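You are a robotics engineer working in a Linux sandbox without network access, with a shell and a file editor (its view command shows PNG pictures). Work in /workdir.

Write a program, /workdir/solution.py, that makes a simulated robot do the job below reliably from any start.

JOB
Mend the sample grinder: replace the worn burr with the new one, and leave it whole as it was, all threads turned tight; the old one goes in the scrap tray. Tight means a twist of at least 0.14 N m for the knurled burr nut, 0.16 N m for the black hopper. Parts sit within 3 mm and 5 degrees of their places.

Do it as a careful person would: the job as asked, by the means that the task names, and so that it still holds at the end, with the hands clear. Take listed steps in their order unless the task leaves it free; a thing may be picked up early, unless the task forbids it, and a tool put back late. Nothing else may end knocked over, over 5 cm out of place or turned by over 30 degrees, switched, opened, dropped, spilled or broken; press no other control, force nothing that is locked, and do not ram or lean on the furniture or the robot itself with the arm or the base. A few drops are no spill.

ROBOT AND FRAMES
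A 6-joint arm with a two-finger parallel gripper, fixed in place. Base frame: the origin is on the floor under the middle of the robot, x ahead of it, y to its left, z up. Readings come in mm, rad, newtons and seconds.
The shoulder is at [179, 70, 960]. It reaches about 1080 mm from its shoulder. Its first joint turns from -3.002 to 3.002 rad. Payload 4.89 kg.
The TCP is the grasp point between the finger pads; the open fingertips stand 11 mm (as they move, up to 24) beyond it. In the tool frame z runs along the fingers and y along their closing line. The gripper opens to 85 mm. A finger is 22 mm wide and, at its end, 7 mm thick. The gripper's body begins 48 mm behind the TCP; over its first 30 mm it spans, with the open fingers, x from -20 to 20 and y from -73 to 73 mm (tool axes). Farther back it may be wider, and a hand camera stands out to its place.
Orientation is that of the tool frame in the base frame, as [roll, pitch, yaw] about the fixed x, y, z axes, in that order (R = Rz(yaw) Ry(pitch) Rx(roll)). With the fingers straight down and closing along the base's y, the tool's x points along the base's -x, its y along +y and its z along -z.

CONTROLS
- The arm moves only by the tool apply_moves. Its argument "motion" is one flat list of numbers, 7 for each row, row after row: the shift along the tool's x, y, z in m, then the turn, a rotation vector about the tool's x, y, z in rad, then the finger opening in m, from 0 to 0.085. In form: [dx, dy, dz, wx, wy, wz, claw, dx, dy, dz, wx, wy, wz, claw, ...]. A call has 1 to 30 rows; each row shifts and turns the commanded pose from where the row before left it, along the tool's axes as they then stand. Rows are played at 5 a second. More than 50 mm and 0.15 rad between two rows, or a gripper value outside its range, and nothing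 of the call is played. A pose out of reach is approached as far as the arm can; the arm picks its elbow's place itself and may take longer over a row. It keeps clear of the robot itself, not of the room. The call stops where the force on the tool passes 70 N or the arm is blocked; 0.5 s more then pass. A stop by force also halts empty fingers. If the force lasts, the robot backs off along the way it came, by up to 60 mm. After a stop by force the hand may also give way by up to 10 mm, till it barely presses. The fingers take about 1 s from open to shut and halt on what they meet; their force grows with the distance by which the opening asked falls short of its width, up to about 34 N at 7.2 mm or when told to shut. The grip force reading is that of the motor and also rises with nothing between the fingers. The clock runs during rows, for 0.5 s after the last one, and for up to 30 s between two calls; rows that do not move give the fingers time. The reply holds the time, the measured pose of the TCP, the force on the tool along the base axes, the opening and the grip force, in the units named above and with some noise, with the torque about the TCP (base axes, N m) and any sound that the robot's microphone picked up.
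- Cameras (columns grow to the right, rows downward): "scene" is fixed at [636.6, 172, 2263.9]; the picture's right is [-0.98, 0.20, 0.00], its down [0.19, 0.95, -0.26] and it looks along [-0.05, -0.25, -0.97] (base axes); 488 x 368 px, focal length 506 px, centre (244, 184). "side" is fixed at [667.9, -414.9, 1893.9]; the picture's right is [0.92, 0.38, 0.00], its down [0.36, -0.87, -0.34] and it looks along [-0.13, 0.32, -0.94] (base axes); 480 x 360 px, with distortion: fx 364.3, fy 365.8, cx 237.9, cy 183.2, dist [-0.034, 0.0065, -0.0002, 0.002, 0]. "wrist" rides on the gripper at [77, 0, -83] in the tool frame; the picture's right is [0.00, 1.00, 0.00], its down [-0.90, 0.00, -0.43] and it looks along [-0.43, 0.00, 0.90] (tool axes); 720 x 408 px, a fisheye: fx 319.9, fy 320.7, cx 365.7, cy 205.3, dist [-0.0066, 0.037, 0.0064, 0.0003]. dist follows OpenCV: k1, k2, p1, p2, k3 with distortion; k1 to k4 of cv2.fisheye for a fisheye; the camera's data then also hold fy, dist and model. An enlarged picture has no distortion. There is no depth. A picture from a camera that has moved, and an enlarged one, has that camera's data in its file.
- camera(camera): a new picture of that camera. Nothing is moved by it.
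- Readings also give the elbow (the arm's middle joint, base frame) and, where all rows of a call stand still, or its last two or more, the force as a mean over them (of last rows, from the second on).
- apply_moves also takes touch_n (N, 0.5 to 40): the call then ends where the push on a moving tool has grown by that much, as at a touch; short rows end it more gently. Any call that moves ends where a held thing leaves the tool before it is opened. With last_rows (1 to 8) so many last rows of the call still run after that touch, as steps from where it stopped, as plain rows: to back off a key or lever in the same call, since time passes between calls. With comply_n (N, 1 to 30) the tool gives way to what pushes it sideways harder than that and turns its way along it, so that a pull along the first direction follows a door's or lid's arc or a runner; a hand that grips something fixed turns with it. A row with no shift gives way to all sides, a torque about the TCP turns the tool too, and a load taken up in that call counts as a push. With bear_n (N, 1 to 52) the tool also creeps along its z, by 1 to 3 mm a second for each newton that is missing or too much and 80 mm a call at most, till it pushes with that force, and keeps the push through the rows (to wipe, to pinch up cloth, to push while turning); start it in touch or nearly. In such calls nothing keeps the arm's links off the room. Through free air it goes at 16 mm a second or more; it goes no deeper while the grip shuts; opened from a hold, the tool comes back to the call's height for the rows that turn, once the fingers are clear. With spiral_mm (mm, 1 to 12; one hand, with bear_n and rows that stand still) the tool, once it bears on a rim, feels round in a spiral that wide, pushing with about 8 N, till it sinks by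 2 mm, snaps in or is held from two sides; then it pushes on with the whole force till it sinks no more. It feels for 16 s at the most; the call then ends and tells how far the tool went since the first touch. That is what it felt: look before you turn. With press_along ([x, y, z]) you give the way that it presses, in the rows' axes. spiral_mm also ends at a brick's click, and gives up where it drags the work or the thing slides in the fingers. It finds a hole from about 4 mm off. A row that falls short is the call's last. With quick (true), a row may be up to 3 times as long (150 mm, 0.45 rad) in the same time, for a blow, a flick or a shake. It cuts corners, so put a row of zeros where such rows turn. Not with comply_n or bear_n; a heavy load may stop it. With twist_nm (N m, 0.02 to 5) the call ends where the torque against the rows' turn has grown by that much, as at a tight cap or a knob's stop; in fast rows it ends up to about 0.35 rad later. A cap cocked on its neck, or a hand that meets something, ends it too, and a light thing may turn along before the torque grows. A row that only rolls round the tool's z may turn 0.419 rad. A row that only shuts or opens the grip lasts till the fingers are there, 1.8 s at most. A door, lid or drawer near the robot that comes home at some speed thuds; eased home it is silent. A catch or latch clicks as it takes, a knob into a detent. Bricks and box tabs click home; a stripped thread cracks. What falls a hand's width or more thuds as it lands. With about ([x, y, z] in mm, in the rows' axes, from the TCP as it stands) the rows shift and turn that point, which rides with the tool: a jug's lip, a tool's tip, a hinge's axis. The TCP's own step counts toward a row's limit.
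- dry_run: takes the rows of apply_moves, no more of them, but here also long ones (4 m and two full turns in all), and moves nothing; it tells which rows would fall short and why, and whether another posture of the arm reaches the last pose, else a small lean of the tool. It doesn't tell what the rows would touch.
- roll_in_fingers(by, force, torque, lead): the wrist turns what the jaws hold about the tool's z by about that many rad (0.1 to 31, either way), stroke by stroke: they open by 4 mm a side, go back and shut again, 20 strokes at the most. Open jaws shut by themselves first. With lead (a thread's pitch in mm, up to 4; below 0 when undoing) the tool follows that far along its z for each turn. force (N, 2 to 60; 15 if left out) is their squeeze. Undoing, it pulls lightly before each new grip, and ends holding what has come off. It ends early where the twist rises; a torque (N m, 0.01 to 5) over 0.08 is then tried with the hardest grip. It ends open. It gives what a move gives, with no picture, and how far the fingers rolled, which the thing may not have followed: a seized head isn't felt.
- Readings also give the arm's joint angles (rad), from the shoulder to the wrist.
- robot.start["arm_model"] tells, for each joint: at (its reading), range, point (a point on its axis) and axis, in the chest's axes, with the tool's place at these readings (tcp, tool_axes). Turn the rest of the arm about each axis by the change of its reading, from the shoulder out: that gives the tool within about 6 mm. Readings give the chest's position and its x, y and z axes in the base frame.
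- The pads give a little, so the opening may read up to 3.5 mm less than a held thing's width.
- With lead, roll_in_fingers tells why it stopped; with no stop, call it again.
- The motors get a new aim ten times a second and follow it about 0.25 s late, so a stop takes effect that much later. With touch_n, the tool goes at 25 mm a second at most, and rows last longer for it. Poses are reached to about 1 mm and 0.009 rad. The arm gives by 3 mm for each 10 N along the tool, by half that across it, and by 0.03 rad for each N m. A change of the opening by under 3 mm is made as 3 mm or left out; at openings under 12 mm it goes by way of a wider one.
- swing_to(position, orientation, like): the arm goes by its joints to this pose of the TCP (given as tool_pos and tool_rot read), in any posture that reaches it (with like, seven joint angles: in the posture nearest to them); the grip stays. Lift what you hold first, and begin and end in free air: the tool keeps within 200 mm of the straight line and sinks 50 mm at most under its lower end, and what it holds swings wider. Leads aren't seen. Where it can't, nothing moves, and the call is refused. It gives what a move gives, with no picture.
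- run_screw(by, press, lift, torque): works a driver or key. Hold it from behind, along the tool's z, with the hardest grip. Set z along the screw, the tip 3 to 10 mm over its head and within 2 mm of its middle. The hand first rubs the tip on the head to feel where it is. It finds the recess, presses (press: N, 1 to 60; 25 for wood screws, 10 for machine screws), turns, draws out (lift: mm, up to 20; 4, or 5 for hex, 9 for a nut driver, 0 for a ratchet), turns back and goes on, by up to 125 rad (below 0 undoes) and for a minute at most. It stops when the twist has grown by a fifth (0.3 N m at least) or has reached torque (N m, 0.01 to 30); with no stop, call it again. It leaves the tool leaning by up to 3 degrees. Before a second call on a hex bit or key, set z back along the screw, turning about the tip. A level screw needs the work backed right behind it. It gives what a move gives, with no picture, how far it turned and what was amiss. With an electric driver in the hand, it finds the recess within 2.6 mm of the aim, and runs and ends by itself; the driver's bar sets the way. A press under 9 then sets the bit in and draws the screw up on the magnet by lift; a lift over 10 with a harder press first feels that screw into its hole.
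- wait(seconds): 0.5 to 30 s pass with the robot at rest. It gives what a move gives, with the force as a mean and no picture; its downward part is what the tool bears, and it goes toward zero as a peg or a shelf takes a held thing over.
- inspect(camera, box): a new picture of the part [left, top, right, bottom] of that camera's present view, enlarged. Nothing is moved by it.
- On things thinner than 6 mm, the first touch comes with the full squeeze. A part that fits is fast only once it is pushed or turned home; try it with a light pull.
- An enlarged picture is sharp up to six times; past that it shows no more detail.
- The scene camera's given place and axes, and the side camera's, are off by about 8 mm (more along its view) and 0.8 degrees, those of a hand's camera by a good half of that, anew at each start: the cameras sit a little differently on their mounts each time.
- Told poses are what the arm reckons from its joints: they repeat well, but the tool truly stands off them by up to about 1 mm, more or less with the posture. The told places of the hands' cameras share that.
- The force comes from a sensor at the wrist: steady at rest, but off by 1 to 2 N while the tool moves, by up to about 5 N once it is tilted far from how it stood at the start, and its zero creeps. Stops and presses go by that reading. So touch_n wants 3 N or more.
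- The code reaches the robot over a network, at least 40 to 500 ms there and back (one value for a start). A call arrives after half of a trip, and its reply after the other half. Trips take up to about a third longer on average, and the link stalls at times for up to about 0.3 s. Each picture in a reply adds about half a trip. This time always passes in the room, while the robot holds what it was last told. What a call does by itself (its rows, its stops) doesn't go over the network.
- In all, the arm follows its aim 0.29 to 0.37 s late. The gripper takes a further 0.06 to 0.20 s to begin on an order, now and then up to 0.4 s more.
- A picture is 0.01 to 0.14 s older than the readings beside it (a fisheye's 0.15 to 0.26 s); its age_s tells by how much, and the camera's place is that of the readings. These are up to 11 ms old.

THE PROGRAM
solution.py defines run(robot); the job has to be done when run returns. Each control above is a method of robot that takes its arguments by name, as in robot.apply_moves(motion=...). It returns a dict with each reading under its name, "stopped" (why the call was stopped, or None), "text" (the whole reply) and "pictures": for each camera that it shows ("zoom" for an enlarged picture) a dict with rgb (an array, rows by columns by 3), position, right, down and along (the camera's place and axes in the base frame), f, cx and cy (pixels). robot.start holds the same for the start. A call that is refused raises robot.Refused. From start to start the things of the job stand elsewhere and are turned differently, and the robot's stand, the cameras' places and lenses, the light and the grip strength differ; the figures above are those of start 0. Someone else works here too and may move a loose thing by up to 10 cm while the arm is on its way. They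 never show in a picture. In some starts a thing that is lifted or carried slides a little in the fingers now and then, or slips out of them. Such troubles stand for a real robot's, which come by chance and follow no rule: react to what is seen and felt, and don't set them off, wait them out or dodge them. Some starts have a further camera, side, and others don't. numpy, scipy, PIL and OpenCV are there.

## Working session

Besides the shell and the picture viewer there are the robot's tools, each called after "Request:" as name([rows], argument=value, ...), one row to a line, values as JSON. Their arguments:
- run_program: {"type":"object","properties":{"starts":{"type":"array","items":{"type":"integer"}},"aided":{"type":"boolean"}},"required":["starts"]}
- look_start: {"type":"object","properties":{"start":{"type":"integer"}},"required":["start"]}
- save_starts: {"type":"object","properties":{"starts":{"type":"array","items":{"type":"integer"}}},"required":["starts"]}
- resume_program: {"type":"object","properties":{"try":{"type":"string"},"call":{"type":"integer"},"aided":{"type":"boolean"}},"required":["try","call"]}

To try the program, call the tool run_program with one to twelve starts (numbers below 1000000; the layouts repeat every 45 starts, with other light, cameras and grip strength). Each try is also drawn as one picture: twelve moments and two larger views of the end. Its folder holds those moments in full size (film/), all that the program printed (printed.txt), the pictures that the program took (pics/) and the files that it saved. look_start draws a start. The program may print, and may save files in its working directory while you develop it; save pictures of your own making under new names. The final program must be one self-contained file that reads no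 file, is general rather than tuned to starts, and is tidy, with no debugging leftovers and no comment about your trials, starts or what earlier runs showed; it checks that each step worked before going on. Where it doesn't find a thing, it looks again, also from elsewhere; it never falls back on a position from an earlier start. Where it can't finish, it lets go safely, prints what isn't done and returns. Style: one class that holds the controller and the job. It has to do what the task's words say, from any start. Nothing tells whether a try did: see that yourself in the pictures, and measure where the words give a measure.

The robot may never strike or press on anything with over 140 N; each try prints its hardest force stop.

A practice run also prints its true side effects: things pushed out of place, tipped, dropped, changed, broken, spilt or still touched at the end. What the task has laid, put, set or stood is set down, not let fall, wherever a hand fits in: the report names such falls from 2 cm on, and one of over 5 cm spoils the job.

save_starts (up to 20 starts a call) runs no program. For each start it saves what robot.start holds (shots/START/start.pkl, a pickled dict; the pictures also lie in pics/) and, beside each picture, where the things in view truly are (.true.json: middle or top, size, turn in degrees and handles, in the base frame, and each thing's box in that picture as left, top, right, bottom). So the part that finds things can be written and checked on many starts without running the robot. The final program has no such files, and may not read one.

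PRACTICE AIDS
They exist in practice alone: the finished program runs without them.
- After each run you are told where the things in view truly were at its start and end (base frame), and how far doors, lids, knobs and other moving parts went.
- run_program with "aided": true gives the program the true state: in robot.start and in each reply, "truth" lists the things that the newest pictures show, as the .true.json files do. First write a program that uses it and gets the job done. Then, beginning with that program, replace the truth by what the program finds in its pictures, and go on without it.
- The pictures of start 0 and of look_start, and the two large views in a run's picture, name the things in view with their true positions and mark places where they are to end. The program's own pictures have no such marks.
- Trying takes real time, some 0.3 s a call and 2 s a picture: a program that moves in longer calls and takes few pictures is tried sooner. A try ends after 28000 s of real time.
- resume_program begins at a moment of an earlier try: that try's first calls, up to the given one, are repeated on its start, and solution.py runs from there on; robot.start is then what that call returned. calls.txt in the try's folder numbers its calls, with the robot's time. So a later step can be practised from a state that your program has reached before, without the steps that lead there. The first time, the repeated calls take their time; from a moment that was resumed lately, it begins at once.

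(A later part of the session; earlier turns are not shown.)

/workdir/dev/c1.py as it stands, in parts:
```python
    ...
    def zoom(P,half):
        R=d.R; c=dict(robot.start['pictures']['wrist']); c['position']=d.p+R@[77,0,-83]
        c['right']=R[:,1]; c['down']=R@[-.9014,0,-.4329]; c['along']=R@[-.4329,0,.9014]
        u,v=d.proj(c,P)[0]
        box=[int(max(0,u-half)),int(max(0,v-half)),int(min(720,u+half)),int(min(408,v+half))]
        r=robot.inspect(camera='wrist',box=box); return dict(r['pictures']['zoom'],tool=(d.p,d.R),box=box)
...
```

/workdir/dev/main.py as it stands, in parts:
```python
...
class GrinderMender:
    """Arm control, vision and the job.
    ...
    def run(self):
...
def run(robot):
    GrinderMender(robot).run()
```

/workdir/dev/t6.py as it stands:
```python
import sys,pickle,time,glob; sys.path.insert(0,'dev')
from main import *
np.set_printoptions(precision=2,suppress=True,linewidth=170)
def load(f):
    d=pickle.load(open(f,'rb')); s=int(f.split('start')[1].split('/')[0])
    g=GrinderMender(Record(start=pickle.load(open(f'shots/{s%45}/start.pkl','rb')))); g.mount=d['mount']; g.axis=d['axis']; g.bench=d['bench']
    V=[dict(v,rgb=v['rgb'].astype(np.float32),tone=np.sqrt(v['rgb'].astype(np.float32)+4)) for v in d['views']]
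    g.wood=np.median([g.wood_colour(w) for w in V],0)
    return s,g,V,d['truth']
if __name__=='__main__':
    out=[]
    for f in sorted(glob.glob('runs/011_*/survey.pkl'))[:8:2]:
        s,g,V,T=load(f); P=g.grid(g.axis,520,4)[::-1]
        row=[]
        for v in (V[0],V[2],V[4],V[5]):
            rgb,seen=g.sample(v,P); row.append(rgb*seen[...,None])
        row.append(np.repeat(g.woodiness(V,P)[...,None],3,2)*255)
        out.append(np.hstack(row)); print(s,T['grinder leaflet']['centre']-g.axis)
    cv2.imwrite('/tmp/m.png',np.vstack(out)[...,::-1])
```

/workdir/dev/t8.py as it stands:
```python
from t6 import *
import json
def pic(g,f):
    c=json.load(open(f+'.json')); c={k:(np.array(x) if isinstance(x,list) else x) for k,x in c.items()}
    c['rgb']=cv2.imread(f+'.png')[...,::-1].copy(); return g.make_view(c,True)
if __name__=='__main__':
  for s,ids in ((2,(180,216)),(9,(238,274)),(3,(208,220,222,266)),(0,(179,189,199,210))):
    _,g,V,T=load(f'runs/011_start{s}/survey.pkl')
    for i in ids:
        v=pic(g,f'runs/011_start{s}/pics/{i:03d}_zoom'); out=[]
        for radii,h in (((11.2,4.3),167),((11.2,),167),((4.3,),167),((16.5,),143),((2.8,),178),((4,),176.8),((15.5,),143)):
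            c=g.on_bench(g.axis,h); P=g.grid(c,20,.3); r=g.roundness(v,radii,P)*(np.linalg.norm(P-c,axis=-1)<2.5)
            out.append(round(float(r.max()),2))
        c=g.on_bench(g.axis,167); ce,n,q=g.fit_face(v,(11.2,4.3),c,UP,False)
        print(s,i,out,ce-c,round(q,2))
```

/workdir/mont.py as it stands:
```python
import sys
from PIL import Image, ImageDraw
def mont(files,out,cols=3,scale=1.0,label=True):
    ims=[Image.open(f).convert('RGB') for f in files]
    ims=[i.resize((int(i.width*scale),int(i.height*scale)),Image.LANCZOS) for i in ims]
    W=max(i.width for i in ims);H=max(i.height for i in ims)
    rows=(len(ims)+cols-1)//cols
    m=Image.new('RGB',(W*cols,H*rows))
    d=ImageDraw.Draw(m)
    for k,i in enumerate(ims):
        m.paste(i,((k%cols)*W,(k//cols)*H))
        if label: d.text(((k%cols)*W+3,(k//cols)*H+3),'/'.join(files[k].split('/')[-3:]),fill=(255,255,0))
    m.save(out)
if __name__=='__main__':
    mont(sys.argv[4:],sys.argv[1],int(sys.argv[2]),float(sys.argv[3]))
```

Request:
run_program(starts=[0,1,3,4,9,11,12,15], aided=true)

```text
start 0: the program ran to its end; ended at 563 s after 273 calls; force stops 0; side effects: none; picture: runs/013_start0/film.png
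truly, at the start (base frame, mm): sample grinder middle [604.0, -240.0, 999.0], turned -179.0 degrees; new burr middle [485.0, -97.0, 922.0], turned -167.0 degrees; red cutting ring middle [605.0, -262.0, 1061.0], turned -179.0 degrees; knurled burr nut middle [605.0, -262.0, 1084.0], turned -179.0 degrees; black hopper middle [605.0, -262.0, 1088.0], turned -179.0 degrees; worn burr middle [605.0, -262.0, 1065.0], turned -179.0 degrees; scrap top [790.0, -180.0, 914.0], turned -153.0 degrees
truly, at the end (base frame, mm): sample grinder middle [604.0, -240.0, 999.0], turned -179.0 degrees; new burr middle [605.0, -262.0, 1065.0], turned 140.0 degrees; red cutting ring middle [604.0, -263.0, 1061.0], turned -179.0 degrees; knurled burr nut middle [605.0, -262.0, 1084.0], turned -169.0 degrees; black hopper middle [605.0, -262.0, 1089.0], turned 56.0 degrees; worn burr middle [797.0, -183.0, 926.0], turned 125.0 degrees; scrap top [790.0, -180.0, 914.0], turned -153.0 degrees; grinder leaflet middle [652.0, -485.0, 1043.0], turned -176.0 degrees; scrap tray middle [790.0, -180.0, 921.0], turned -153.0 degrees
truly, parts that move: top sink unit drawer slides from 0 (shut) to 475 (open) mm: 0 at the start, 0 to 0 on the way, 0 at the end; second sink unit drawer slides from 0 (shut) to 475 (open) mm: 0 at the start, 0 to 0 on the way, 0 at the end
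The grinder is mended.
cpu 9

start 1: the program ran to its end; ended at 644 s after 290 calls; force stops 0; side effects: none; picture: runs/013_start1/film.png
truly, at the start (base frame, mm): sample grinder middle [658.0, -380.0, 999.0], turned -180.0 degrees; new burr middle [550.0, -195.0, 922.0], turned -132.0 degrees; red cutting ring middle [658.0, -402.0, 1061.0], turned -180.0 degrees; knurled burr nut middle [658.0, -402.0, 1084.0], turned -180.0 degrees; black hopper middle [658.0, -402.0, 1088.0], turned -180.0 degrees; worn burr middle [658.0, -402.0, 1065.0], turned -180.0 degrees; scrap top [757.0, -221.0, 914.0], turned -164.0 degrees
truly, at the end (base frame, mm): sample grinder middle [658.0, -380.0, 999.0], turned -180.0 degrees; new burr middle [659.0, -403.0, 1065.0], turned -94.0 degrees; red cutting ring middle [467.0, -427.0, 926.0], turned 165.0 degrees; knurled burr nut middle [620.0, -209.0, 917.0], turned 75.0 degrees; black hopper middle [491.0, -283.0, 952.0], turned -117.0 degrees; worn burr middle [762.0, -228.0, 926.0], turned 145.0 degrees; scrap top [757.0, -221.0, 914.0], turned -164.0 degrees; scrap tray middle [757.0, -221.0, 921.0], turned -164.0 degrees; grinder leaflet middle [650.0, -603.0, 1043.0], turned -177.0 degrees
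truly, parts that move: top sink unit drawer slides from 0 (shut) to 475 (open) mm: 0 at the start, 0 to 0 on the way, 0 at the end; second sink unit drawer slides from 0 (shut) to 475 (open) mm: 0 at the start, 0 to 0 on the way, 0 at the end
Trying again: the nut sat badly in the fingers.
Trying again: the nut sat badly in the fingers.
Trying again: the nut sat badly in the fingers.
Trying again: the nut sat badly in the fingers.
Trying again: the nut sat badly in the fingers.
Trying again: the nut sat badly in the fingers.
Giving up: a step failed again and again. Not done: fit the nut, fit the ring, fit the hopper.
cpu 11

start 3: the program ran to its end; ended at 695 s after 364 calls; force stops 0; side effects: none; picture: runs/013_start3/film.png
truly, at the start (base frame, mm): sample grinder middle [563.0, -220.0, 999.0], turned -166.0 degrees; new burr middle [438.0, -292.0, 922.0], turned 66.0 degrees; red cutting ring middle [568.0, -242.0, 1061.0], turned -166.0 degrees; knurled burr nut middle [568.0, -242.0, 1084.0], turned -166.0 degrees; black hopper middle [568.0, -242.0, 1088.0], turned -166.0 degrees; worn burr middle [568.0, -242.0, 1065.0], turned -166.0 degrees; scrap top [731.0, -112.0, 914.0], turned -179.0 degrees; grinder leaflet middle [604.0, -437.0, 1043.0], turned -177.0 degrees
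truly, at the end (base frame, mm): sample grinder middle [558.0, -221.0, 999.0], turned -155.0 degrees; new burr middle [567.0, -242.0, 1065.0], turned 10.0 degrees; red cutting ring middle [568.0, -242.0, 1061.0], turned -161.0 degrees; knurled burr nut middle [567.0, -241.0, 1084.0], turned -91.0 degrees; black hopper middle [567.0, -241.0, 1089.0], turned 24.0 degrees; worn burr middle [740.0, -119.0, 926.0], turned 157.0 degrees; scrap top [731.0, -112.0, 914.0], turned -179.0 degrees; grinder leaflet middle [604.0, -437.0, 1043.0], turned -177.0 degrees; scrap tray middle [731.0, -112.0, 921.0], turned -179.0 degrees
truly, parts that move: top sink unit drawer slides from 0 (shut) to 475 (open) mm: 0 at the start, 0 to 0 on the way, 0 at the end; second sink unit drawer slides from 0 (shut) to 475 (open) mm: 0 at the start, 0 to 0 on the way, 0 at the end
Trying again: the hopper slipped out of the fingers.
Trying again: the nut sat badly in the fingers.
Trying again: the nut sat badly in the fingers.
Trying again: the hopper sat badly in the fingers.
The grinder is mended.
cpu 11

start 4: the program ran to its end; ended at 703 s after 374 calls; force stops 0; side effects: none; picture: runs/013_start4/film.png
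truly, at the start (base frame, mm): sample grinder middle [741.0, -339.0, 999.0], turned 162.0 degrees; new burr middle [575.0, -129.0, 922.0], turned -115.0 degrees; red cutting ring middle [734.0, -361.0, 1061.0], turned 162.0 degrees; knurled burr nut middle [734.0, -361.0, 1084.0], turned 162.0 degrees; black hopper middle [734.0, -361.0, 1088.0], turned 162.0 degrees; worn burr middle [734.0, -361.0, 1065.0], turned 162.0 degrees; scrap top [925.0, -235.0, 914.0], turned -179.0 degrees
truly, at the end (base frame, mm): sample grinder middle [741.0, -339.0, 999.0], turned 162.0 degrees; new burr middle [734.0, -361.0, 1065.0], turned -111.0 degrees; red cutting ring middle [735.0, -361.0, 1061.0], turned 162.0 degrees; knurled burr nut middle [734.0, -361.0, 1084.0], turned -166.0 degrees; black hopper middle [652.0, -169.0, 952.0], turned -120.0 degrees; worn burr middle [922.0, -242.0, 926.0], turned 107.0 degrees; scrap top [925.0, -235.0, 914.0], turned -179.0 degrees; scrap tray middle [925.0, -235.0, 921.0], turned -179.0 degrees; grinder leaflet middle [754.0, -570.0, 1043.0], turned 178.0 degrees
truly, parts that move: top sink unit drawer slides from 0 (shut) to 475 (open) mm: 0 at the start, 0 to 0 on the way, 0 at the end; second sink unit drawer slides from 0 (shut) to 475 (open) mm: 0 at the start, 0 to 0 on the way, 0 at the end
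Trying again: the hopper sat badly in the fingers.
Trying again: the hopper sat badly in the fingers.
Trying again: the hopper sat badly in the fingers.
Trying again: the hopper sat badly in the fingers.
Trying again: the hopper sat badly in the fingers.
Trying again: the hopper sat badly in the fingers.
Giving up: a step failed again and again. Not done: fit the hopper.
cpu 13

start 9: the program ran to its end; ended at 579 s after 306 calls; force stops 0; side effects: none; picture: runs/013_start9/film.png
truly, at the start (base frame, mm): sample grinder middle [782.0, -317.0, 999.0], turned -174.0 degrees; new burr middle [454.0, -386.0, 922.0], turned 140.0 degrees; red cutting ring middle [785.0, -339.0, 1061.0], turned -174.0 degrees; knurled burr nut middle [785.0, -339.0, 1084.0], turned -174.0 degrees; black hopper middle [785.0, -339.0, 1088.0], turned -174.0 degrees; worn burr middle [785.0, -339.0, 1065.0], turned -174.0 degrees; scrap top [602.0, -249.0, 914.0], turned 150.0 degrees
truly, at the end (base frame, mm): sample grinder middle [782.0, -317.0, 999.0], turned -174.0 degrees; new burr middle [785.0, -340.0, 1065.0], turned 163.0 degrees; red cutting ring middle [785.0, -339.0, 1061.0], turned -177.0 degrees; knurled burr nut middle [785.0, -339.0, 1084.0], turned -168.0 degrees; black hopper middle [785.0, -339.0, 1089.0], turned 57.0 degrees; worn burr middle [609.0, -257.0, 926.0], turned 114.0 degrees; scrap top [602.0, -249.0, 914.0], turned 150.0 degrees; scrap tray middle [602.0, -249.0, 921.0], turned 150.0 degrees; grinder leaflet middle [664.0, -605.0, 1043.0], turned -176.0 degrees; top sink unit drawer middle [846.0, -372.0, 777.0], slid to 0.0 (shut 0.0, open 475.0); tea towel middle [1101.0, -420.0, 911.0], its own corners [[896.0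, -262.0, 911.0], [893.0, -563.0, 911.0], [1296.0, -572.0, 911.0], [1298.0, -271.0, 911.0]], 100% lying open
truly, parts that move: top sink unit drawer slides from 0 (shut) to 475 (open) mm: 0 at the start, 0 to 0 on the way, 0 at the end; second sink unit drawer slides from 0 (shut) to 475 (open) mm: 0 at the start, 0 to 0 on the way, 0 at the end
Trying again: the nut sat badly in the fingers.
Trying again: the ring is no longer where it was.
The grinder is mended.
cpu 11

start 11: the program ran to its end; ended at 645 s after 354 calls; force stops 0; side effects: sg hopper on the floor; picture: runs/013_start11/film.png
truly, at the start (base frame, mm): sample grinder middle [775.0, -230.0, 999.0], turned 162.0 degrees; new burr middle [657.0, -141.0, 922.0], turned 82.0 degrees; red cutting ring middle [768.0, -252.0, 1061.0], turned 162.0 degrees; knurled burr nut middle [768.0, -252.0, 1084.0], turned 162.0 degrees; black hopper middle [768.0, -252.0, 1088.0], turned 162.0 degrees; scrap top [951.0, -163.0, 914.0], turned 178.0 degrees
truly, at the end (base frame, mm): sample grinder middle [775.0, -230.0, 999.0], turned 162.0 degrees; new burr middle [768.0, -252.0, 1065.0], turned 115.0 degrees; red cutting ring middle [768.0, -252.0, 1061.0], turned 116.0 degrees; knurled burr nut middle [768.0, -252.0, 1084.0], turned -151.0 degrees; black hopper middle [-60.0, -616.0, 34.0], turned -90.0 degrees; worn burr middle [959.0, -168.0, 926.0], turned 104.0 degrees; scrap top [951.0, -163.0, 914.0], turned 178.0 degrees; grinder leaflet middle [798.0, -483.0, 1043.0], turned 177.0 degrees; scrap tray middle [951.0, -163.0, 921.0], turned 178.0 degrees
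truly, parts that move: top sink unit drawer slides from 0 (shut) to 475 (open) mm: 0 at the start, 0 to 0 on the way, 0 at the end; second sink unit drawer slides from 0 (shut) to 475 (open) mm: 0 at the start, 0 to 0 on the way, 0 at the end
Trying again: the nut sat badly in the fingers.
Trying again: the nut sat badly in the fingers.
Trying again: the nut sat badly in the fingers.
Trying again: the nut slipped out of the fingers.
Trying again: the hopper slipped out of the fingers.
Giving up: the hopper was not found standing on the bench. Not done: fit the hopper.
cpu 13

start 12: the program ran to its end; ended at 621 s after 289 calls; force stops 0; side effects: none; picture: runs/013_start12/film.png
truly, at the start (base frame, mm): sample grinder middle [597.0, -367.0, 999.0], turned -179.0 degrees; new burr middle [504.0, -265.0, 922.0], turned -96.0 degrees; red cutting ring middle [598.0, -389.0, 1061.0], turned -179.0 degrees; knurled burr nut middle [598.0, -389.0, 1084.0], turned -179.0 degrees; black hopper middle [598.0, -389.0, 1088.0], turned -179.0 degrees; scrap top [775.0, -256.0, 914.0], turned 173.0 degrees
truly, at the end (base frame, mm): sample grinder middle [598.0, -367.0, 999.0], turned -179.0 degrees; new burr middle [598.0, -389.0, 1065.0], turned -96.0 degrees; red cutting ring middle [694.0, -149.0, 926.0], turned -180.0 degrees; knurled burr nut middle [648.0, -223.0, 917.0], turned -125.0 degrees; black hopper middle [563.0, -161.0, 952.0], turned -96.0 degrees; worn burr middle [779.0, -263.0, 926.0], turned 146.0 degrees; scrap top [775.0, -256.0, 914.0], turned 173.0 degrees; scrap tray middle [775.0, -256.0, 921.0], turned 173.0 degrees; grinder leaflet middle [690.0, -565.0, 1043.0], turned 180.0 degrees; top sink unit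 drawer middle [896.0, -322.0, 777.0], slid to 0.0 (shut 0.0, open 475.0)
truly, parts that move: top sink unit drawer slides from 0 (shut) to 475 (open) mm: 0 at the start, 0 to 0 on the way, 0 at the end; second sink unit drawer slides from 0 (shut) to 475 (open) mm: 0 at the start, 0 to 0 on the way, 0 at the end
Trying again: the nut sat badly in the fingers.
Trying again: the nut sat badly in the fingers.
Trying again: the nut sat badly in the fingers.
Trying again: the nut sat badly in the fingers.
Trying again: the nut sat badly in the fingers.
Trying again: the nut sat badly in the fingers.
Giving up: a step failed again and again. Not done: fit the nut, fit the ring, fit the hopper.
cpu 11

start 15: the program ran to its end; ended at 542 s after 294 calls; force stops 0; side effects: none; picture: runs/013_start15/film.png
truly, at the start (base frame, mm): sample grinder middle [774.0, -298.0, 999.0], turned 179.0 degrees; new burr middle [648.0, -104.0, 922.0], turned 122.0 degrees; red cutting ring middle [774.0, -321.0, 1061.0], turned 179.0 degrees; knurled burr nut middle [774.0, -321.0, 1084.0], turned 179.0 degrees; black hopper middle [774.0, -321.0, 1088.0], turned 179.0 degrees; worn burr middle [774.0, -321.0, 1065.0], turned 179.0 degrees; scrap top [756.0, -106.0, 914.0], turned -172.0 degrees
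truly, at the end (base frame, mm): sample grinder middle [774.0, -298.0, 999.0], turned 179.0 degrees; new burr middle [774.0, -321.0, 1065.0], turned 111.0 degrees; red cutting ring middle [774.0, -320.0, 1061.0], turned 179.0 degrees; knurled burr nut middle [774.0, -321.0, 1084.0], turned -160.0 degrees; black hopper middle [774.0, -321.0, 1089.0], turned 57.0 degrees; worn burr middle [762.0, -109.0, 926.0], turned 144.0 degrees; scrap top [756.0, -106.0, 914.0], turned -172.0 degrees; grinder leaflet middle [688.0, -507.0, 1043.0], turned -180.0 degrees; scrap tray middle [756.0, -106.0, 921.0], turned -172.0 degrees; top sink unit drawer middle [896.0, -272.0, 777.0], slid to 0.0 (shut 0.0, open 475.0); tea towel middle [1151.0, -320.0, 911.0], its own corners [[946.0, -162.0, 911.0], [943.0, -463.0, 911.0], [1346.0, -472.0, 911.0], [1348.0, -171.0, 911.0]], 100% lying open
truly, parts that move: top sink unit drawer slides from 0 (shut) to 475 (open) mm: 0 at the start, 0 to 0 on the way, 0 at the end; second sink unit drawer slides from 0 (shut) to 475 (open) mm: 0 at the start, 0 to 0 on the way, 0 at the end
Trying again: the worn burr slipped out of the fingers.
The grinder is mended.
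cpu 11
```

```bash
cd /workdir; for s in 3 11 15; do echo == $s; grep -B7 -A12 "held thing left" runs/013_start$s/log.txt | grep -v "^.\{12\}[<>!] \(look_\|clear\|put\|remove\|fit\|find_t\)" | cut -c1-175; done; echo == 9; grep -B8 -A10 "pick Interr" runs/013_start9/log.txt | cut -c1-170
```

```text
== 3
  35   52.8    m nut r=0.93 q=1.00 c=(568.8 -242.2 1093.8) n=(0.0 0.0) err(0.8 -0.2 2.3) truetilt 0 (0.04 0.81)True
  38   60.7 > unscrew hopper
  39   64.6    roll -5.5 p-axis (-0.1 -0.7 210.4) F (-2.2 -2.0 0.5) Tz -0.04 op 57.9 gf 43.6
  44   75.7    roll -5.5 p-axis (-0.3 -0.6 212.1) F (-1.8 -1.1 2.3) Tz -0.04 op 56.1 gf 44.5
  49   86.8    roll -5.5 p-axis (-0.1 -0.3 213.3) F (0.1 -0.3 -1.0) Tz -0.02 op 57.9 gf 43.9
  51   89.7    ~ {} stopped in row 6: the held thing left the tool p (568.5 -242.2 1170.5) F (0.2 -0.2 -0.6) op 43.2
  55   93.6    m nut r=0.93 q=1.00 c=(569.0 -242.8 1093.6) n=(0.0 0.0) err(1.0 -0.8 2.1) truetilt 0 (0.05 0.79)True
  57   95.3    m hopper r=0.66 q=0.83 c=(569.0 -240.9 1129.7) n=(-2.3 -11.0) err(2.6 9.3 -5.0) truetilt 0 (-0.10 -0.20)True
  58   95.3    m hopper r=0.82 q=0.96 c=(568.8 -242.7 1137.2) n=(-0.4 0.4) err(1.1 -1.1 1.7) truetilt 0 (-0.14 -0.24)True
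  60   99.1    m hopper r=0.66 q=0.85 c=(570.1 -243.1 1135.0) n=(4.5 -5.1) err(-1.3 2.7 -0.2) truetilt 0 (-0.09 -0.18)True
  61   99.1    m hopper r=0.78 q=0.97 c=(568.1 -242.8 1137.0) n=(0.3 -0.2) err(-0.2 -0.6 1.5) truetilt 0 (-0.12 -0.20)True
  64  107.2    m nut r=0.93 q=1.00 c=(568.9 -242.5 1093.6) n=(0.0 0.0) err(0.9 -0.5 2.1) truetilt 0 (0.05 0.82)True
== 11
 224  419.8 > pick nut
 224  419.8 > find_loose nut
 227  421.3    m nut r=0.88 q=1.00 c=(611.0 -82.9 926.7) n=(0.0 0.0) err(1.0 0.1 2.2) truetilt 0 (-0.02 0.58)True
 229  423.7    m nut r=0.90 q=0.99 c=(610.2 -83.0 926.9) n=(0.0 0.0) err(0.2 -0.0 2.4) truetilt 0 (0.06 0.86)True
 234  432.6    ~ {} stopped in row 6: the held thing left the tool p (646.1 -117.4 1015.5) F (-0.6 -0.5 0.1) op 5.9
 236  436.4 > pick nut
 236  436.4 > find_loose nut
 239  438.8    m nut r=0.86 q=1.00 c=(630.1 -67.6 926.5) n=(0.0 0.0) err(1.1 0.4 2.0) truetilt 0 (-0.16 0.25)True
 241  441.1    m nut r=0.89 q=0.98 c=(629.5 -67.2 927.2) n=(0.0 0.0) err(0.5 0.8 2.7) truetilt 0 (0.05 0.83)True
 247  453.1    m neck r=0.85 q=0.88 c=(768.7 -251.7 1057.8) n=(0.0 0.0) vs axis(0.3 -0.0 -0.4) (-0.21 -0.30)True
--
 313  588.2    m ring r=0.97 q=0.98 c=(767.9 -251.6 1078.6) n=(-0.1 0.0) err(-0.1 0.4 1.6) truetilt 0 (0.81 -0.10)True
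 313  588.2 > pick hopper
 313  588.2 > find_loose hopper
 316  590.5    m hopper r=0.84 q=0.98 c=(601.1 -311.3 998.0) n=(0.0 0.0) err(1.1 0.7 3.5) truetilt 0 (-0.14 -0.25)True
 318  593.0    m hopper r=0.86 q=0.99 c=(600.5 -311.1 997.6) n=(0.0 0.0) err(0.5 0.9 3.1) truetilt 0 (-0.14 -0.22)True
 323  604.5    ~ {} heard: thud | stopped in row 10: the held thing left the tool p (612.6 -302.2 1178.6) F (-0.7 -0.5 0.1) op 43.2
 324  606.1    ~ {} heard: thud p (612.5 -301.9 1179.0) F (-0.7 -0.7 -0.3) op 63.2
 325  607.0 > pick hopper
 325  607.0 > find_loose hopper
 328  608.5    m hopper r=0.53 q=0.35 c=(667.1 -411.4 997.0) n=(0.0 0.0) err(727.1 204.6 920.5) truetilt 97 (-0.13 -0.14)True
 329  608.5    m hopper r=0.50 q=0.40 c=(676.4 -414.2 999.8) n=(0.0 0.0) err(736.4 201.8 923.3) truetilt 97 (-0.13 -0.13)True
 332  612.8    m hopper r=0.41 q=0.42 c=(665.4 -425.1 996.6) n=(0.0 0.0) err(725.4 190.9 920.1) truetilt 97 (-0.13 -0.20)True
 333  612.8    m hopper r=0.39 q=0.40 c=(667.4 -404.4 998.8) n=(0.0 0.0) err(727.4 211.6 922.3) truetilt 97 (-0.13 -0.23)True
 336  619.1    m hopper r=0.62 q=0.40 c=(672.4 -413.6 1000.1) n=(0.0 0.0) err(732.4 202.4 923.6) truetilt 97 (-0.12 -0.13)True
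== 15
 122  229.9    m nut r=0.80 q=0.99 c=(653.1 -188.5 956.2) n=(0.4 0.3) err(-0.9 -0.6 -0.3) truetilt 0 (0.07 0.90)True
 123  233.6    ~ {'touch_n': 4.0} stopped in row 15: touch p (653.3 -188.0 936.4) F (0.0 0.0 -0.3) op 20.9
 127  240.3    m neck r=0.87 q=0.82 c=(773.1 -320.6 1056.5) n=(0.0 0.0) vs axis(-0.0 -0.3 -0.7) (-0.19 -0.27)True
 131  249.3    ~ {} stopped in row 6: the held thing left the tool p (772.7 -320.5 1126.0) F (-0.2 0.4 -0.6) op 18.7
 136  255.1    m worn burr r=0.25 q=0.44 c=(793.7 -126.9 923.7) n=(0.0 0.0) err(20.7 194.1 -153.3) truetilt 0 (-0.20 -0.29)False
 138  258.4    m neck r=0.86 q=1.00 c=(773.0 -320.5 1056.4) n=(0.0 0.0) vs axis(-0.0 0.0 -0.7) (-0.19 -0.27)True
 140  259.9    m worn burr r=0.78 q=0.99 c=(772.6 -320.5 1077.5) n=(0.0 0.0) err(-0.4 0.5 0.5) truetilt 0 (0.24 0.32)True
 142  261.4    m neck r=0.86 q=0.84 c=(773.0 -320.6 1056.5) n=(0.0 0.0) vs axis(0.1 -0.2 -0.6) (-0.19 -0.28)True
== 9
 231  442.4    . torque (0.130)
 232  443.3    . torque (0.260)
 236  447.4    m nut r=0.81 q=0.93 c=(785.4 -339.5 1089.7) n=(0.0 0.0) err(0.4 -0.5 -1.8) truetilt 0 (0.10 1.06)True
 236  447.4 > fit ring
 236  447.4 > pick ring
 236  447.4 > find_loose ring
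 239  450.5    m ring r=0.97 q=1.00 c=(473.1 -207.0 940.7) n=(0.0 0.0) err(0.1 -0.0 -1.3) truetilt 0 (0.75 -0.19)True
 241  452.6    m ring r=0.14 q=0.49 c=(479.6 -214.4 942.8) n=(0.0 0.0) err(21.6 42.6 0.8) truetilt 0 (-0.01 -0.02)False
 241  452.6 ! pick InterruptedError('the ring is no longer where it was')
 241  452.6 ! fit InterruptedError('the ring is no longer where it was')
 241  452.6 > clear_hand
 243  457.1 > fit ring
 243  457.1 > pick ring
 243  457.1 > find_loose ring
 246  458.4    m ring r=0.97 q=1.00 c=(458.2 -257.1 940.6) n=(0.0 0.0) err(0.2 -0.1 -1.4) truetilt 0 (0.86 -0.11)True
 248  460.5    m ring r=0.97 q=1.00 c=(457.8 -257.0 940.9) n=(0.0 0.0) err(-0.2 0.0 -1.1) truetilt 0 (0.79 -0.13)True
 252  468.0 > look_at_grinder (0.0)
 254  474.1    m nut r=0.84 q=0.90 c=(785.4 -339.6 1090.2) n=(0.0 0.0) err(0.4 -0.6 -1.3) truetilt 0 (0.05 0.78)True
 254  474.1 < look_at_grinder axis (785.0 -339.4 909.7)
```

```bash
cd /workdir && for s in 15 3; do echo == $s; sed -n '/> insert nut/,$p' runs/013_start$s/log.txt | grep -v "look_at\|find_loose\|> look_in" | awk '/torque/{printf "%s ",$NF; next}{print}' | cut -c1-260 | head -64; done
```

```text
== 15
 187  333.8 > insert nut (2.8)
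 189  337.8    ~ {'touch_n': 4.0} stopped in row 6: touch p (773.3 -320.1 1111.3) F (0.5 1.1 -0.4) op 20.9
 189  337.8 < insert foot-axis (-0.2 0.5 173.9) F (0.5 1.1 -0.4) aimerr (-0.3 0.5 -0.1)
 189  337.8 > screw_on nut
 190  342.1    roll 5.5 p-axis (0.8 0.6 200.0) F (-1.0 3.6 0.0) Tz 0.04 op 20.9 gf 23.8
 195  353.1    roll 5.5 p-axis (0.5 0.3 198.2) F (2.0 2.6 -0.4) Tz 0.04 op 20.2 gf 23.3
 200  364.5    roll 5.5 p-axis (0.1 0.1 196.9) F (2.3 2.6 -0.6) Tz 0.04 op 20.5 gf 23.3
 205  376.2    roll 5.5 p-axis (0.2 0.1 195.7) F (1.9 2.5 -0.5) Tz 0.05 op 20.9 gf 23.7
 210  387.6    roll 5.5 p-axis (0.4 0.1 194.3) F (2.2 2.6 -0.2) Tz 0.02 op 20.9 gf 23.5
 216  408.0    roll 5.5 p-axis (0.5 0.3 193.2) F (1.9 2.4 -1.0) Tz 0.04 op 20.2 gf 23.2
20.2  222  423.5    roll 5.5 p-axis (-0.0 -0.1 192.6) F (-0.9 0.6 -0.8) Tz -0.11 op 20.2 gf 23.8
 222  423.5    . stop at (0.000)
 222  423.5 > tighten nut
(0.175) (0.225)  234  437.5    m nut r=0.84 q=0.89 c=(773.0 -320.5 1092.2) n=(0.0 0.0) err(-1.0 0.5 0.7) truetilt 0 (0.09 1.01)True
 234  437.5 > fit ring
 234  437.5 > pick ring
 237  440.3    m ring r=0.97 q=1.00 c=(544.5 -128.4 942.5) n=(0.0 0.0) err(-0.5 0.6 0.5) truetilt 0 (0.74 -0.19)True
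 239  442.5    m ring r=0.96 q=1.00 c=(544.6 -128.4 942.1) n=(0.0 0.0) err(-0.4 0.6 0.1) truetilt 0 (0.82 -0.13)True
 245  455.8    m nut r=0.88 q=0.93 c=(773.0 -320.4 1091.5) n=(0.0 0.0) err(-1.0 0.6 0.0) truetilt 0 (0.05 0.79)True
 246  455.8    m ring r=0.89 q=0.97 c=(821.5 -353.3 1145.7) n=(-5.7 4.2) err(-0.9 0.5 0.8) truetilt 7 (0.55 -0.12)True
 246  455.8 < look_in_hand True foot (-0.5 -0.1 34.5) n (-0.2 0.1)
 246  455.8 > insert ring (0.0)
 248  463.2    ~ {'touch_n': 4.0} stopped in row 23: touch p (773.0 -319.9 1080.1) F (-0.1 0.6 -0.3) op 51.1
 248  463.2 < insert foot-axis (0.6 -0.0 135.2) F (-0.1 0.6 -0.3) aimerr (0.6 -0.1 -0.1)
 252  467.4    m ring r=0.97 q=0.98 c=(773.2 -320.1 1077.5) n=(0.0 -0.1) err(-0.9 0.9 0.5) truetilt 0 (0.87 -0.13)True
 252  467.4 > fit hopper
 252  467.4 > pick hopper
 255  469.9    m hopper r=0.82 q=0.98 c=(568.9 -259.6 996.2) n=(0.0 0.0) err(-1.1 0.4 1.7) truetilt 0 (-0.18 -0.26)True
 257  472.1    m hopper r=0.88 q=0.99 c=(569.1 -259.9 995.8) n=(0.0 0.0) err(-0.9 0.1 1.3) truetilt 0 (-0.17 -0.24)True
 264  488.4    m nut r=0.94 q=0.94 c=(772.9 -320.9 1095.5) n=(0.0 0.0) err(-1.1 0.1 4.0) truetilt 0 (0.04 0.77)True
 265  488.4    m hopper r=0.73 q=0.95 c=(736.2 -266.2 1190.9) n=(0.2 0.1) err(-0.9 -0.2 0.4) truetilt 0 (-0.16 -0.25)True
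 265  488.4 < look_in_hand True foot (0.5 0.7 72.8) n (0.2 -0.3)
 265  488.4 > insert hopper (2.8)
 267  495.3    ~ {'touch_n': 4.0} stopped in row 21: touch p (772.9 -319.9 1123.2) F (-0.2 1.2 -1.1) op 56.5
 267  495.3 < insert foot-axis (-0.0 0.4 140.0) F (-0.2 1.2 -1.1) aimerr (0.0 0.1 -0.1)
 267  495.3 > screw_on hopper
 268  499.6    roll 5.5 p-axis (-0.2 0.5 211.1) F (0.2 0.1 -0.6) Tz 0.05 op 56.5 gf 23.9
 274  515.9    roll 5.5 p-axis (1.1 0.3 208.6) F (1.6 2.1 -0.6) Tz 0.05 op 58.0 gf 23.6
56.5  279  525.9    roll 5.5 p-axis (0.1 0.3 208.3) F (0.1 -0.3 -0.6) Tz -0.12 op 56.5 gf 23.6
 279  525.9    . stop at (0.068)
 279  525.9 > tighten hopper
(0.165) (0.215) (0.235)  292  539.6    m hopper r=0.77 q=0.98 c=(772.6 -320.6 1132.2) n=(0.2 -0.4) err(-1.5 0.7 0.7) truetilt 0 (-0.17 -0.25)True
 292  539.6 > clear_hand
== 3
 237  453.2 > insert nut (2.8)
 239  457.3    ~ {'touch_n': 4.0} stopped in row 6: touch p (566.8 -241.1 1111.6) F (-0.3 -1.0 -0.1) op 20.7
 239  457.3 < insert foot-axis (-0.3 0.8 174.2) F (-0.3 -1.0 -0.1) aimerr (-0.2 0.8 0.2)
 239  457.3 > screw_on nut
 240  463.2    roll 5.5 p-axis (-1.2 0.4 200.0) F (0.2 -1.4 -0.3) Tz 0.0 op 20.4 gf 43.4
 245  474.6    roll 5.5 p-axis (-0.4 0.0 198.6) F (0.0 -0.3 -0.5) Tz 0.0 op 20.4 gf 43.5
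 250  486.5    roll 5.5 p-axis (-0.4 0.1 197.0) F (-3.3 -2.3 -0.3) Tz 0.0 op 20.7 gf 43.6
 255  498.2    roll 5.5 p-axis (-0.2 0.0 196.1) F (0.3 -0.6 -0.2) Tz -0.01 op 20.7 gf 43.7
 260  510.2    roll 5.5 p-axis (-0.4 0.0 194.9) F (-2.8 -2.5 -0.2) Tz 0.0 op 20.1 gf 43.8
 266  526.6    roll 5.5 p-axis (-0.4 0.2 193.7) F (-3.0 -2.5 -0.6) Tz 0.01 op 20.4 gf 43.7
20.4  272  542.3    roll 5.5 p-axis (-0.5 0.2 192.8) F (0.4 -0.7 -0.3) Tz -0.07 op 20.4 gf 44.0
 272  542.3    . stop at (0.000)
 272  542.3 > tighten nut
(0.145) (0.175) (0.235)  285  557.7    m nut r=0.84 q=0.94 c=(567.6 -242.2 1092.7) n=(0.0 0.0) err(0.6 -0.2 1.2) truetilt 0 (0.11 1.03)True
 285  557.7 > fit ring
 285  557.7 > pick ring
 288  560.0    m ring r=0.97 q=1.00 c=(772.7 -254.7 943.8) n=(0.0 0.0) err(-0.3 -0.7 1.8) truetilt 0 (0.76 -0.16)True
 290  562.4    m ring r=0.97 q=1.00 c=(772.8 -254.5 943.8) n=(0.0 0.0) err(-0.2 -0.5 1.8) truetilt 0 (0.85 -0.11)True
 296  574.4    m nut r=0.87 q=1.00 c=(567.2 -242.0 1093.3) n=(0.0 0.0) err(0.2 -0.0 1.8) truetilt 0 (0.05 0.79)True
 297  574.4    m ring r=0.89 q=0.97 c=(619.2 -282.9 1139.4) n=(-0.1 0.5) err(0.3 -0.1 1.4) truetilt 0 (0.75 -0.09)True
 297  574.4 < look_in_hand True foot (0.4 -0.2 33.2) n (0.4 0.1)
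 297  574.4 > insert ring (0.0)
 299  581.8    ~ {'touch_n': 4.0} stopped in row 23: touch p (568.4 -242.7 1079.8) F (0.4 -0.6 0.2) op 51.3
 299  581.8 < insert foot-axis (0.6 -0.4 136.2) F (0.4 -0.6 0.2) aimerr (0.6 -0.3 -0.3)
 303  585.9    m ring r=0.96 q=0.98 c=(567.8 -242.0 1078.6) n=(-0.0 0.0) err(-0.2 0.0 1.6) truetilt 0 (0.85 -0.11)True
 303  585.9 > fit hopper
 303  585.9 > pick hopper
 306  588.4    m hopper r=0.82 q=0.97 c=(425.3 -98.6 997.6) n=(0.0 0.0) err(0.3 -0.6 3.1) truetilt 0 (-0.15 -0.26)True
 308  590.8    m hopper r=0.80 q=0.98 c=(425.0 -98.7 997.3) n=(0.0 0.0) err(0.0 -0.7 2.8) truetilt 0 (-0.13 -0.23)True
 314  606.5    m nut r=0.93 q=0.85 c=(568.1 -242.8 1097.0) n=(0.0 0.0) err(1.1 -0.8 5.5) truetilt 0 (0.05 0.80)True
 315  606.5    m hopper r=0.73 q=0.94 c=(537.5 -185.7 1192.3) n=(0.5 0.2) err(0.1 -0.9 1.8) truetilt 0 (-0.14 -0.22)True
 315  606.5 < look_in_hand True foot (2.0 0.0 71.4) n (0.1 -0.2)
 315  606.5 > put_aside
 317  613.1    . bare (0.792)
 317  613.1 > set_down (424.2 -98.4 910.5) (0.0)
 319  615.2    m hopper r=0.72 q=0.92 c=(424.8 -99.1 1027.7) n=(0.0 0.1) err(-0.2 -0.2 2.2) truetilt 0 (-0.13 -0.21)True
 319  615.2 < look_in_hand True foot (1.2 -0.4 71.4) n (0.2 0.1)
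 320  619.1    ~ {'touch_n': 4.0} stopped in row 15: touch p (425.9 -99.4 983.1) F (0.3 -0.3 1.1) op 56.4
 322  621.9 ! fit InterruptedError('the hopper sat badly in the fingers')
 322  621.9 > clear_hand
 324  625.5 > fit hopper
 324  625.5 > pick hopper
 327  626.8    m hopper r=0.82 q=0.97 c=(424.6 -98.6 997.8) n=(0.0 0.0) err(-0.4 -0.6 3.3) truetilt 0 (-0.14 -0.26)True
 329  629.1    m hopper r=0.81 q=0.99 c=(424.5 -98.4 997.1) n=(0.0 0.0) err(-0.5 -0.4 2.6) truetilt 0 (-0.13 -0.23)True
 335  644.9    m nut r=0.92 q=0.85 c=(568.4 -242.5 1097.0) n=(0.0 0.0) err(1.4 -0.5 5.5) truetilt 0 (0.05 0.82)True
 336  644.9    m hopper r=0.74 q=0.93 c=(538.2 -185.3 1192.1) n=(0.5 -0.1) err(0.8 -0.2 1.6) truetilt 0 (-0.14 -0.23)True
 336  644.9 < look_in_hand True foot (1.4 -0.2 71.4) n (0.3 -0.3)
 336  644.9 > insert hopper (2.8)
 338  651.8    ~ {'touch_n': 4.0} stopped in row 21: touch p (566.8 -240.5 1122.8) F (2.5 1.3 0.1) op 56.4
 338  651.8 < insert foot-axis (-0.3 0.3 141.0) F (2.5 1.3 0.1) aimerr (0.1 0.4 0.3)
 338  651.8 > screw_on hopper
 339  655.7    roll 5.5 p-axis (-1.7 1.0 210.5) F (-2.2 -2.3 0.2) Tz 0.01 op 56.4 gf 43.7
 344  667.2    roll 5.5 p-axis (0.2 0.5 210.2) F (2.4 0.5 -0.4) Tz 0.03 op 57.9 gf 43.3
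56.1  349  677.4    roll 5.5 p-axis (-1.0 -0.1 210.2) F (0.0 -0.8 0.3) Tz -0.18 op 56.1 gf 44.1
 349  677.4    . stop at (1.099)
 349  677.4 > tighten hopper
(0.165) (0.225) (0.245)  362  692.0    m hopper r=0.79 q=0.99 c=(567.5 -242.2 1133.1) n=(0.1 -0.1) err(0.4 -1.1 1.6) truetilt 0 (-0.12 -0.23)True
 362  692.0 > clear_hand
```

```bash
cd /workdir && python3 - <<'E'
import pickle,glob,numpy as np
np.set_printoptions(precision=1,suppress=True,linewidth=170)
H=dict(nut=15,hopper=85,ring=32); H['new burr']=H['worn burr']=24
for name in ('nut','hopper','new burr','worn burr','ring'):
  print(name)
  for f in sorted(glob.glob('runs/013_*/meas.pkl')):
    M=[m for m in pickle.load(open(f,'rb')) if m['held']==name==m['name']]
    out=[]
    for m in M[:4]:
        p,R=m['pose']; foot=(m['c']-H[name]*m['normal']-p)@R; n=np.degrees((m['normal']@R)[:2]); tc=(np.array(m['truth']['centre'])-p)@R
        out.append(f"r{m['r']:.2f} {foot} {n} T{tc[:2]}")
    print('  ',f[14:16],' | '.join(out))
E
```

```text
nut
   0/ r0.79 [-2.5  0.5 28.4] [3.  0.9] T[ 0.4 -0.8] | r0.73 [-0.3 -0.4 26.6] [1.5 0.6] T[0.6 0.6]
   1/ r0.78 [-2.4 -0.3 27.5] [3.2 0.3] T[ 0.  -0.2] | r0.75 [-3.1  0.5 28.5] [3.1 0.4] T[ 0.1 -0. ] | r0.76 [-2.4 -0.5 28. ] [2.8 0.4] T[-0.3  0.3] | r0.72 [-2.9  0.3 28.4] [3.  0.7] T[-0.2 -0.5]
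   11 r0.81 [-0.8 -0.3 26.3] [1.3 1. ] T[ 0.9 -1.1] | r0.71 [-1.8  0.4 27.6] [1.4 0.8] T[-0.6  0.7] | r0.78 [-1.6 -0.4 27.9] [1.5 1.2] T[ 0.6 -0.4] | r0.69 [-1.6  0.7 27.6] [1.8 0.4] T[0.3 0.5]
   12 r0.71 [-2.5 -0.6 28.5] [2.3 0.3] T[ 0.6 -0. ] | r0.72 [-2.  -0.3 28.5] [2.1 0.2] T[0.2 0.1] | r0.73 [-1.6 -0.3 28.1] [2.  0.1] T[0.2 0.4] | r0.72 [-2.5 -0.7 28. ] [2.4 0.7] T[0.3 0. ]
   15 r0.80 [-0.6 -0.6 26.8] [0.5 0.2] T[0.2 0.3] | r0.71 [-0.8  0.3 26.9] [0.7 0.8] T[ 0.6 -0.5]
   3/ r0.83 [-3.4 -0.2 27. ] [ 2.6 -0.2] T[-0.8 -0.3] | r0.72 [-2.2 -0.2 27.4] [ 3.3 -0.8] T[-0.1 -0.6] | r0.69 [-2.4 -0.3 28.8] [ 3.3 -0.7] T[1.  0.3] | r0.72 [-1.3 -0.1 27.8] [ 3. -1.] T[ 0.8 -0.2]
   4/ r0.80 [-1.2 -0.  26.3] [0.8 0.4] T[-0.7  0.7] | r0.73 [ 0.8 -0.5 26.9] [1.1 0.6] T[ 1.1 -0.4]
   9/ r0.76 [-4.3  0.1 29. ] [3.  0.4] T[-0.7  0.1] | r0.75 [-1.6 -1.1 28.6] [1.2 0.2] T[-0.4 -1.1] | r0.84 [-1.2  0.2 28.2] [1.  0.3] T[-0.4  0.4] | r0.75 [-1.1 -0.9 27.6] [0.9 0.8] T[-0.  -0.8]
hopper
   0/ r0.71 [-0.8  0.7 72.3] [-0.  -0.1] T[-0.6 -0.5] | r0.71 [-0.2 -0.5 71.7] [0.5 0.1] T[-0.   0.5]
   1/ r0.74 [-0.3 -0.  71.3] [ 0.1 -0.1] T[-0.6 -0.4]
   11 r0.72 [ 0.3  0.1 72.4] [-0.1 -0.1] T[ 1.  -0.7]
   12 r0.76 [ 0.3  0.5 71.9] [-0.2 -0. ] T[-0.8  0. ]
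   15 r0.75 [-0.2 -0.3 72.7] [0.6 0. ] T[0.  0.5] | r0.73 [ 0.5  0.7 72.8] [ 0.2 -0.3] T[ 0.9 -0.4]
   3/ r0.67 [-1.8  0.1 72.4] [-0.7 -0.2] T[-2.7  0. ] | r0.73 [ 2.   0.  71.4] [ 0.1 -0.2] T[ 1.3 -0.5] | r0.72 [ 1.2 -0.4 71.4] [0.2 0.1] T[ 1.2 -0.1] | r0.74 [ 1.4 -0.2 71.4] [ 0.3 -0.3] T[1.1 0.2]
   4/ r0.75 [-0.  -0.3 71.1] [-0.7  0.2] T[-0.8 -0.1] | r0.73 [ 2.2 -0.4 70.6] [-0.1 -0.2] T[ 0.6 -0.1] | r0.75 [ 1.3  0.3 70.3] [ 0.  -0.2] T[0.8 0.2] | r0.70 [ 3.3 -0.7 71.1] [-0.3  0.2] T[ 1.7 -0.4]
   9/ r0.52 [ 6.   3.8 72.4] [-1.5 -1.4] T[-0.8 -0.1] | r0.75 [-2.6  0.2 77.9] [ 1.1 -0.1] T[-0.8 -0.1] | r0.73 [-0.6 -1.  73.8] [0.2 0.1] T[-0.3 -0.3]
new burr
   0/ r0.76 [ 1.7  0.4 26.1] [-0.1 -0.1] T[0.9 0.4]
   1/ r0.84 [ 2.1 -0.  25.5] [-0.4 -0.2] T[0.5 0.7]
   11 r0.80 [ 2.2 -0.1 26.8] [-0.3  0.4] T[ 0.8 -0.6]
   12 r0.84 [ 1.5  0.3 25.7] [-0.7  0.2] T[ 0.8 -0.2]
   15 r0.86 [ 1.3  0.  27.4] [-0.2 -0.2] T[0.5 0.2]
   3/ r0.79 [ 1.3 -0.2 25.6] [-0.5 -0.2] T[ 0.6 -0.3]
   4/ r0.81 [ 1.7  0.2 26.5] [-0.3 -0.1] T[1.1 0.4]
   9/ r0.79 [ 1.2  0.1 27.6] [-0.7  0.4] T[-0.3  0.1]
worn burr
   0/ r0.88 [ 1.8  0.3 25.9] [-0.6  0.2] T[-0.4 -0.7]
   1/ r0.91 [ 1.6 -0.4 25.5] [-0.7  0.4] T[0.1 0.4]
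   11 r0.88 [ 1.5 -0.  26.8] [-0.  -0.1] T[-0.  -0.9]
   12 r0.85 [ 1.6  0.4 27.2] [-0.7  0. ] T[0.  0.5]
   15 r0.85 [ 1.5 -0.3 26.5] [-1.1 -0.1] T[-0.5  0.7]
   3/ r0.86 [ 1.2  0.2 25.8] [-0.4 -0.3] T[0.4 0.2]
   4/ r0.87 [ 1.9  0.4 25.8] [-0.3 -0.5] T[1.4 0. ]
   9/ r0.87 [ 2.1  0.3 26.5] [-0.7 -0.3] T[ 0.4 -0. ]
ring
   0/ r0.89 [-0.6  0.7 34.2] [ 0.4 -0.2] T[-0.2  0.2] | r0.91 [-0.4  0.6 33.9] [ 0.7 -0.2] T[ 0.1 -0.2]
   1/ r0.92 [ 0.3  0.1 33.9] [0.1 0. ] T[-0.6  0.5]
   11 r0.91 [-0.9 -0.2 34. ] [ 0.5 -0.1] T[-0.4 -0.6] | r0.88 [ 0.1  0.2 34.3] [ 0.4 -0.4] T[ 0.4 -0.9]
   12 r0.89 [ 0.1  0.6 34.3] [-0.3 -0.3] T[-0.5 -0.1]
   15 r0.89 [ 0.6 -0.1 33.9] [ 0.1 -0.1] T[0.1 0.4] | r0.89 [-0.5 -0.1 34.5] [-0.2  0.1] T[-1.5 -0. ]
   3/ r0.91 [ 0.6 -0.2 33.5] [ 0.  -0.3] T[0.8 0.6] | r0.89 [ 0.4 -0.2 33.2] [0.4 0.1] T[ 0.7 -0.3]
   4/ r0.91 [ 0.4  0.1 33.3] [ 0.1 -0. ] T[0.8 0.4] | r0.91 [ 0.5  0.2 33.8] [ 0.2 -0.1] T[1.  0.7]
   9/ r0.87 [-0.2  0.5 35.4] [ 0.1 -0.1] T[-0.4  0.4] | r0.86 [-0.3  0.1 35.5] [ 0.2 -0.2] T[0.1 0.4]
```

```bash
cd /workdir && sed -n '/  62  /,/> remove ring/p' runs/013_start3/log.txt | cut -c1-170 | head -20; grep "< look_at" runs/013_start3/log.txt | cut -c1-70 | head -8; grep "roll -" runs/013_start3/log.txt | tail -8 | cut -c1-110; cat > dev/t9.py <<'E'
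from t8 import *
def meas(run):
    """yield (record, grinder, view)"""
    s=int(run.split('start')[1]); g=GrinderMender(Record(start=pickle.load(open(f'shots/{s%45}/start.pkl','rb'))))
    J={f[:-5]:json.load(open(f)) for f in glob.glob(run+'/pics/*zoom.json')}
    for m in pickle.load(open(run+'/meas.pkl','rb')):
        f=min(J,key=lambda k:np.abs(np.array(J[k]['position'])-m['pos']).sum()+abs(J[k]['f']-m['f'])+abs(J[k]['cx']-m['cx']))
        g.mount,g.axis,g.bench,g.wood=m['mount'],m['axis'],m['bench'],m['wood']
        yield m,g,f
if __name__=='__main__':
    fs=[]
    for r in ('1','12','9'):
        for name in ('nut','hopper'):
            fs.append([f for m,g,f in meas('runs/013_start'+r) if m['held']==m['name']==name][0]+'.png')
    import os; os.system('python3 mont.py /tmp/m.png 3 0.6 '+' '.join(fs[::2]+fs[1::2]))
E
python3 dev/t9.py
```

```text
  35   52.8 < look_at_grinder axis (568.7 -242.1 910.5)
  55   93.6 < look_at_grinder axis (568.9 -242.7 910.5)
  64  107.2 < look_at_grinder axis (568.8 -242.4 910.5)
  85  147.1 < look_at_grinder axis (566.9 -242.0 910.5)
  98  176.7 < look_at_grinder axis (568.1 -241.8 910.5)
 144  275.7 < look_at_grinder axis (567.0 -242.0 910.5)
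 171  325.5 < look_at_grinder axis (567.2 -241.9 910.5)
 194  378.5 < look_at_grinder axis (567.7 -242.1 910.5)
  74  125.8    roll -5.5 p-axis (0.1 -0.6 214.6) F (-0.6 -0.2 -0.9) Tz -0.01 op 56.4 gf 43.1
 102  186.3    roll -5.5 p-axis (-0.5 -0.5 193.9) F (-2.2 -2.0 -0.7) Tz -0.03 op 20.1 gf 43.9
 107  197.4    roll -5.5 p-axis (-0.7 -0.5 195.2) F (-2.3 -1.6 0.0) Tz -0.04 op 20.4 gf 43.6
 112  208.5    roll -5.5 p-axis (-0.6 -0.7 196.3) F (-2.1 -1.8 0.0) Tz -0.04 op 20.7 gf 43.9
 117  219.4    roll -5.5 p-axis (-0.5 -0.4 197.4) F (-2.3 -1.8 -0.2) Tz -0.04 op 20.7 gf 43.4
 122  231.0    roll -5.5 p-axis (-0.4 -0.3 198.8) F (-2.9 -1.6 -0.7) Tz -0.06 op 20.1 gf 43.7
 127  242.1    roll -5.5 p-axis (-0.7 -0.2 199.2) F (-2.5 -1.4 -0.4) Tz -0.04 op 20.4 gf 43.2
 132  253.2    roll -5.5 p-axis (-0.1 -0.3 200.5) F (0.2 -0.1 -0.5) Tz -0.02 op 20.7 gf 43.6
```

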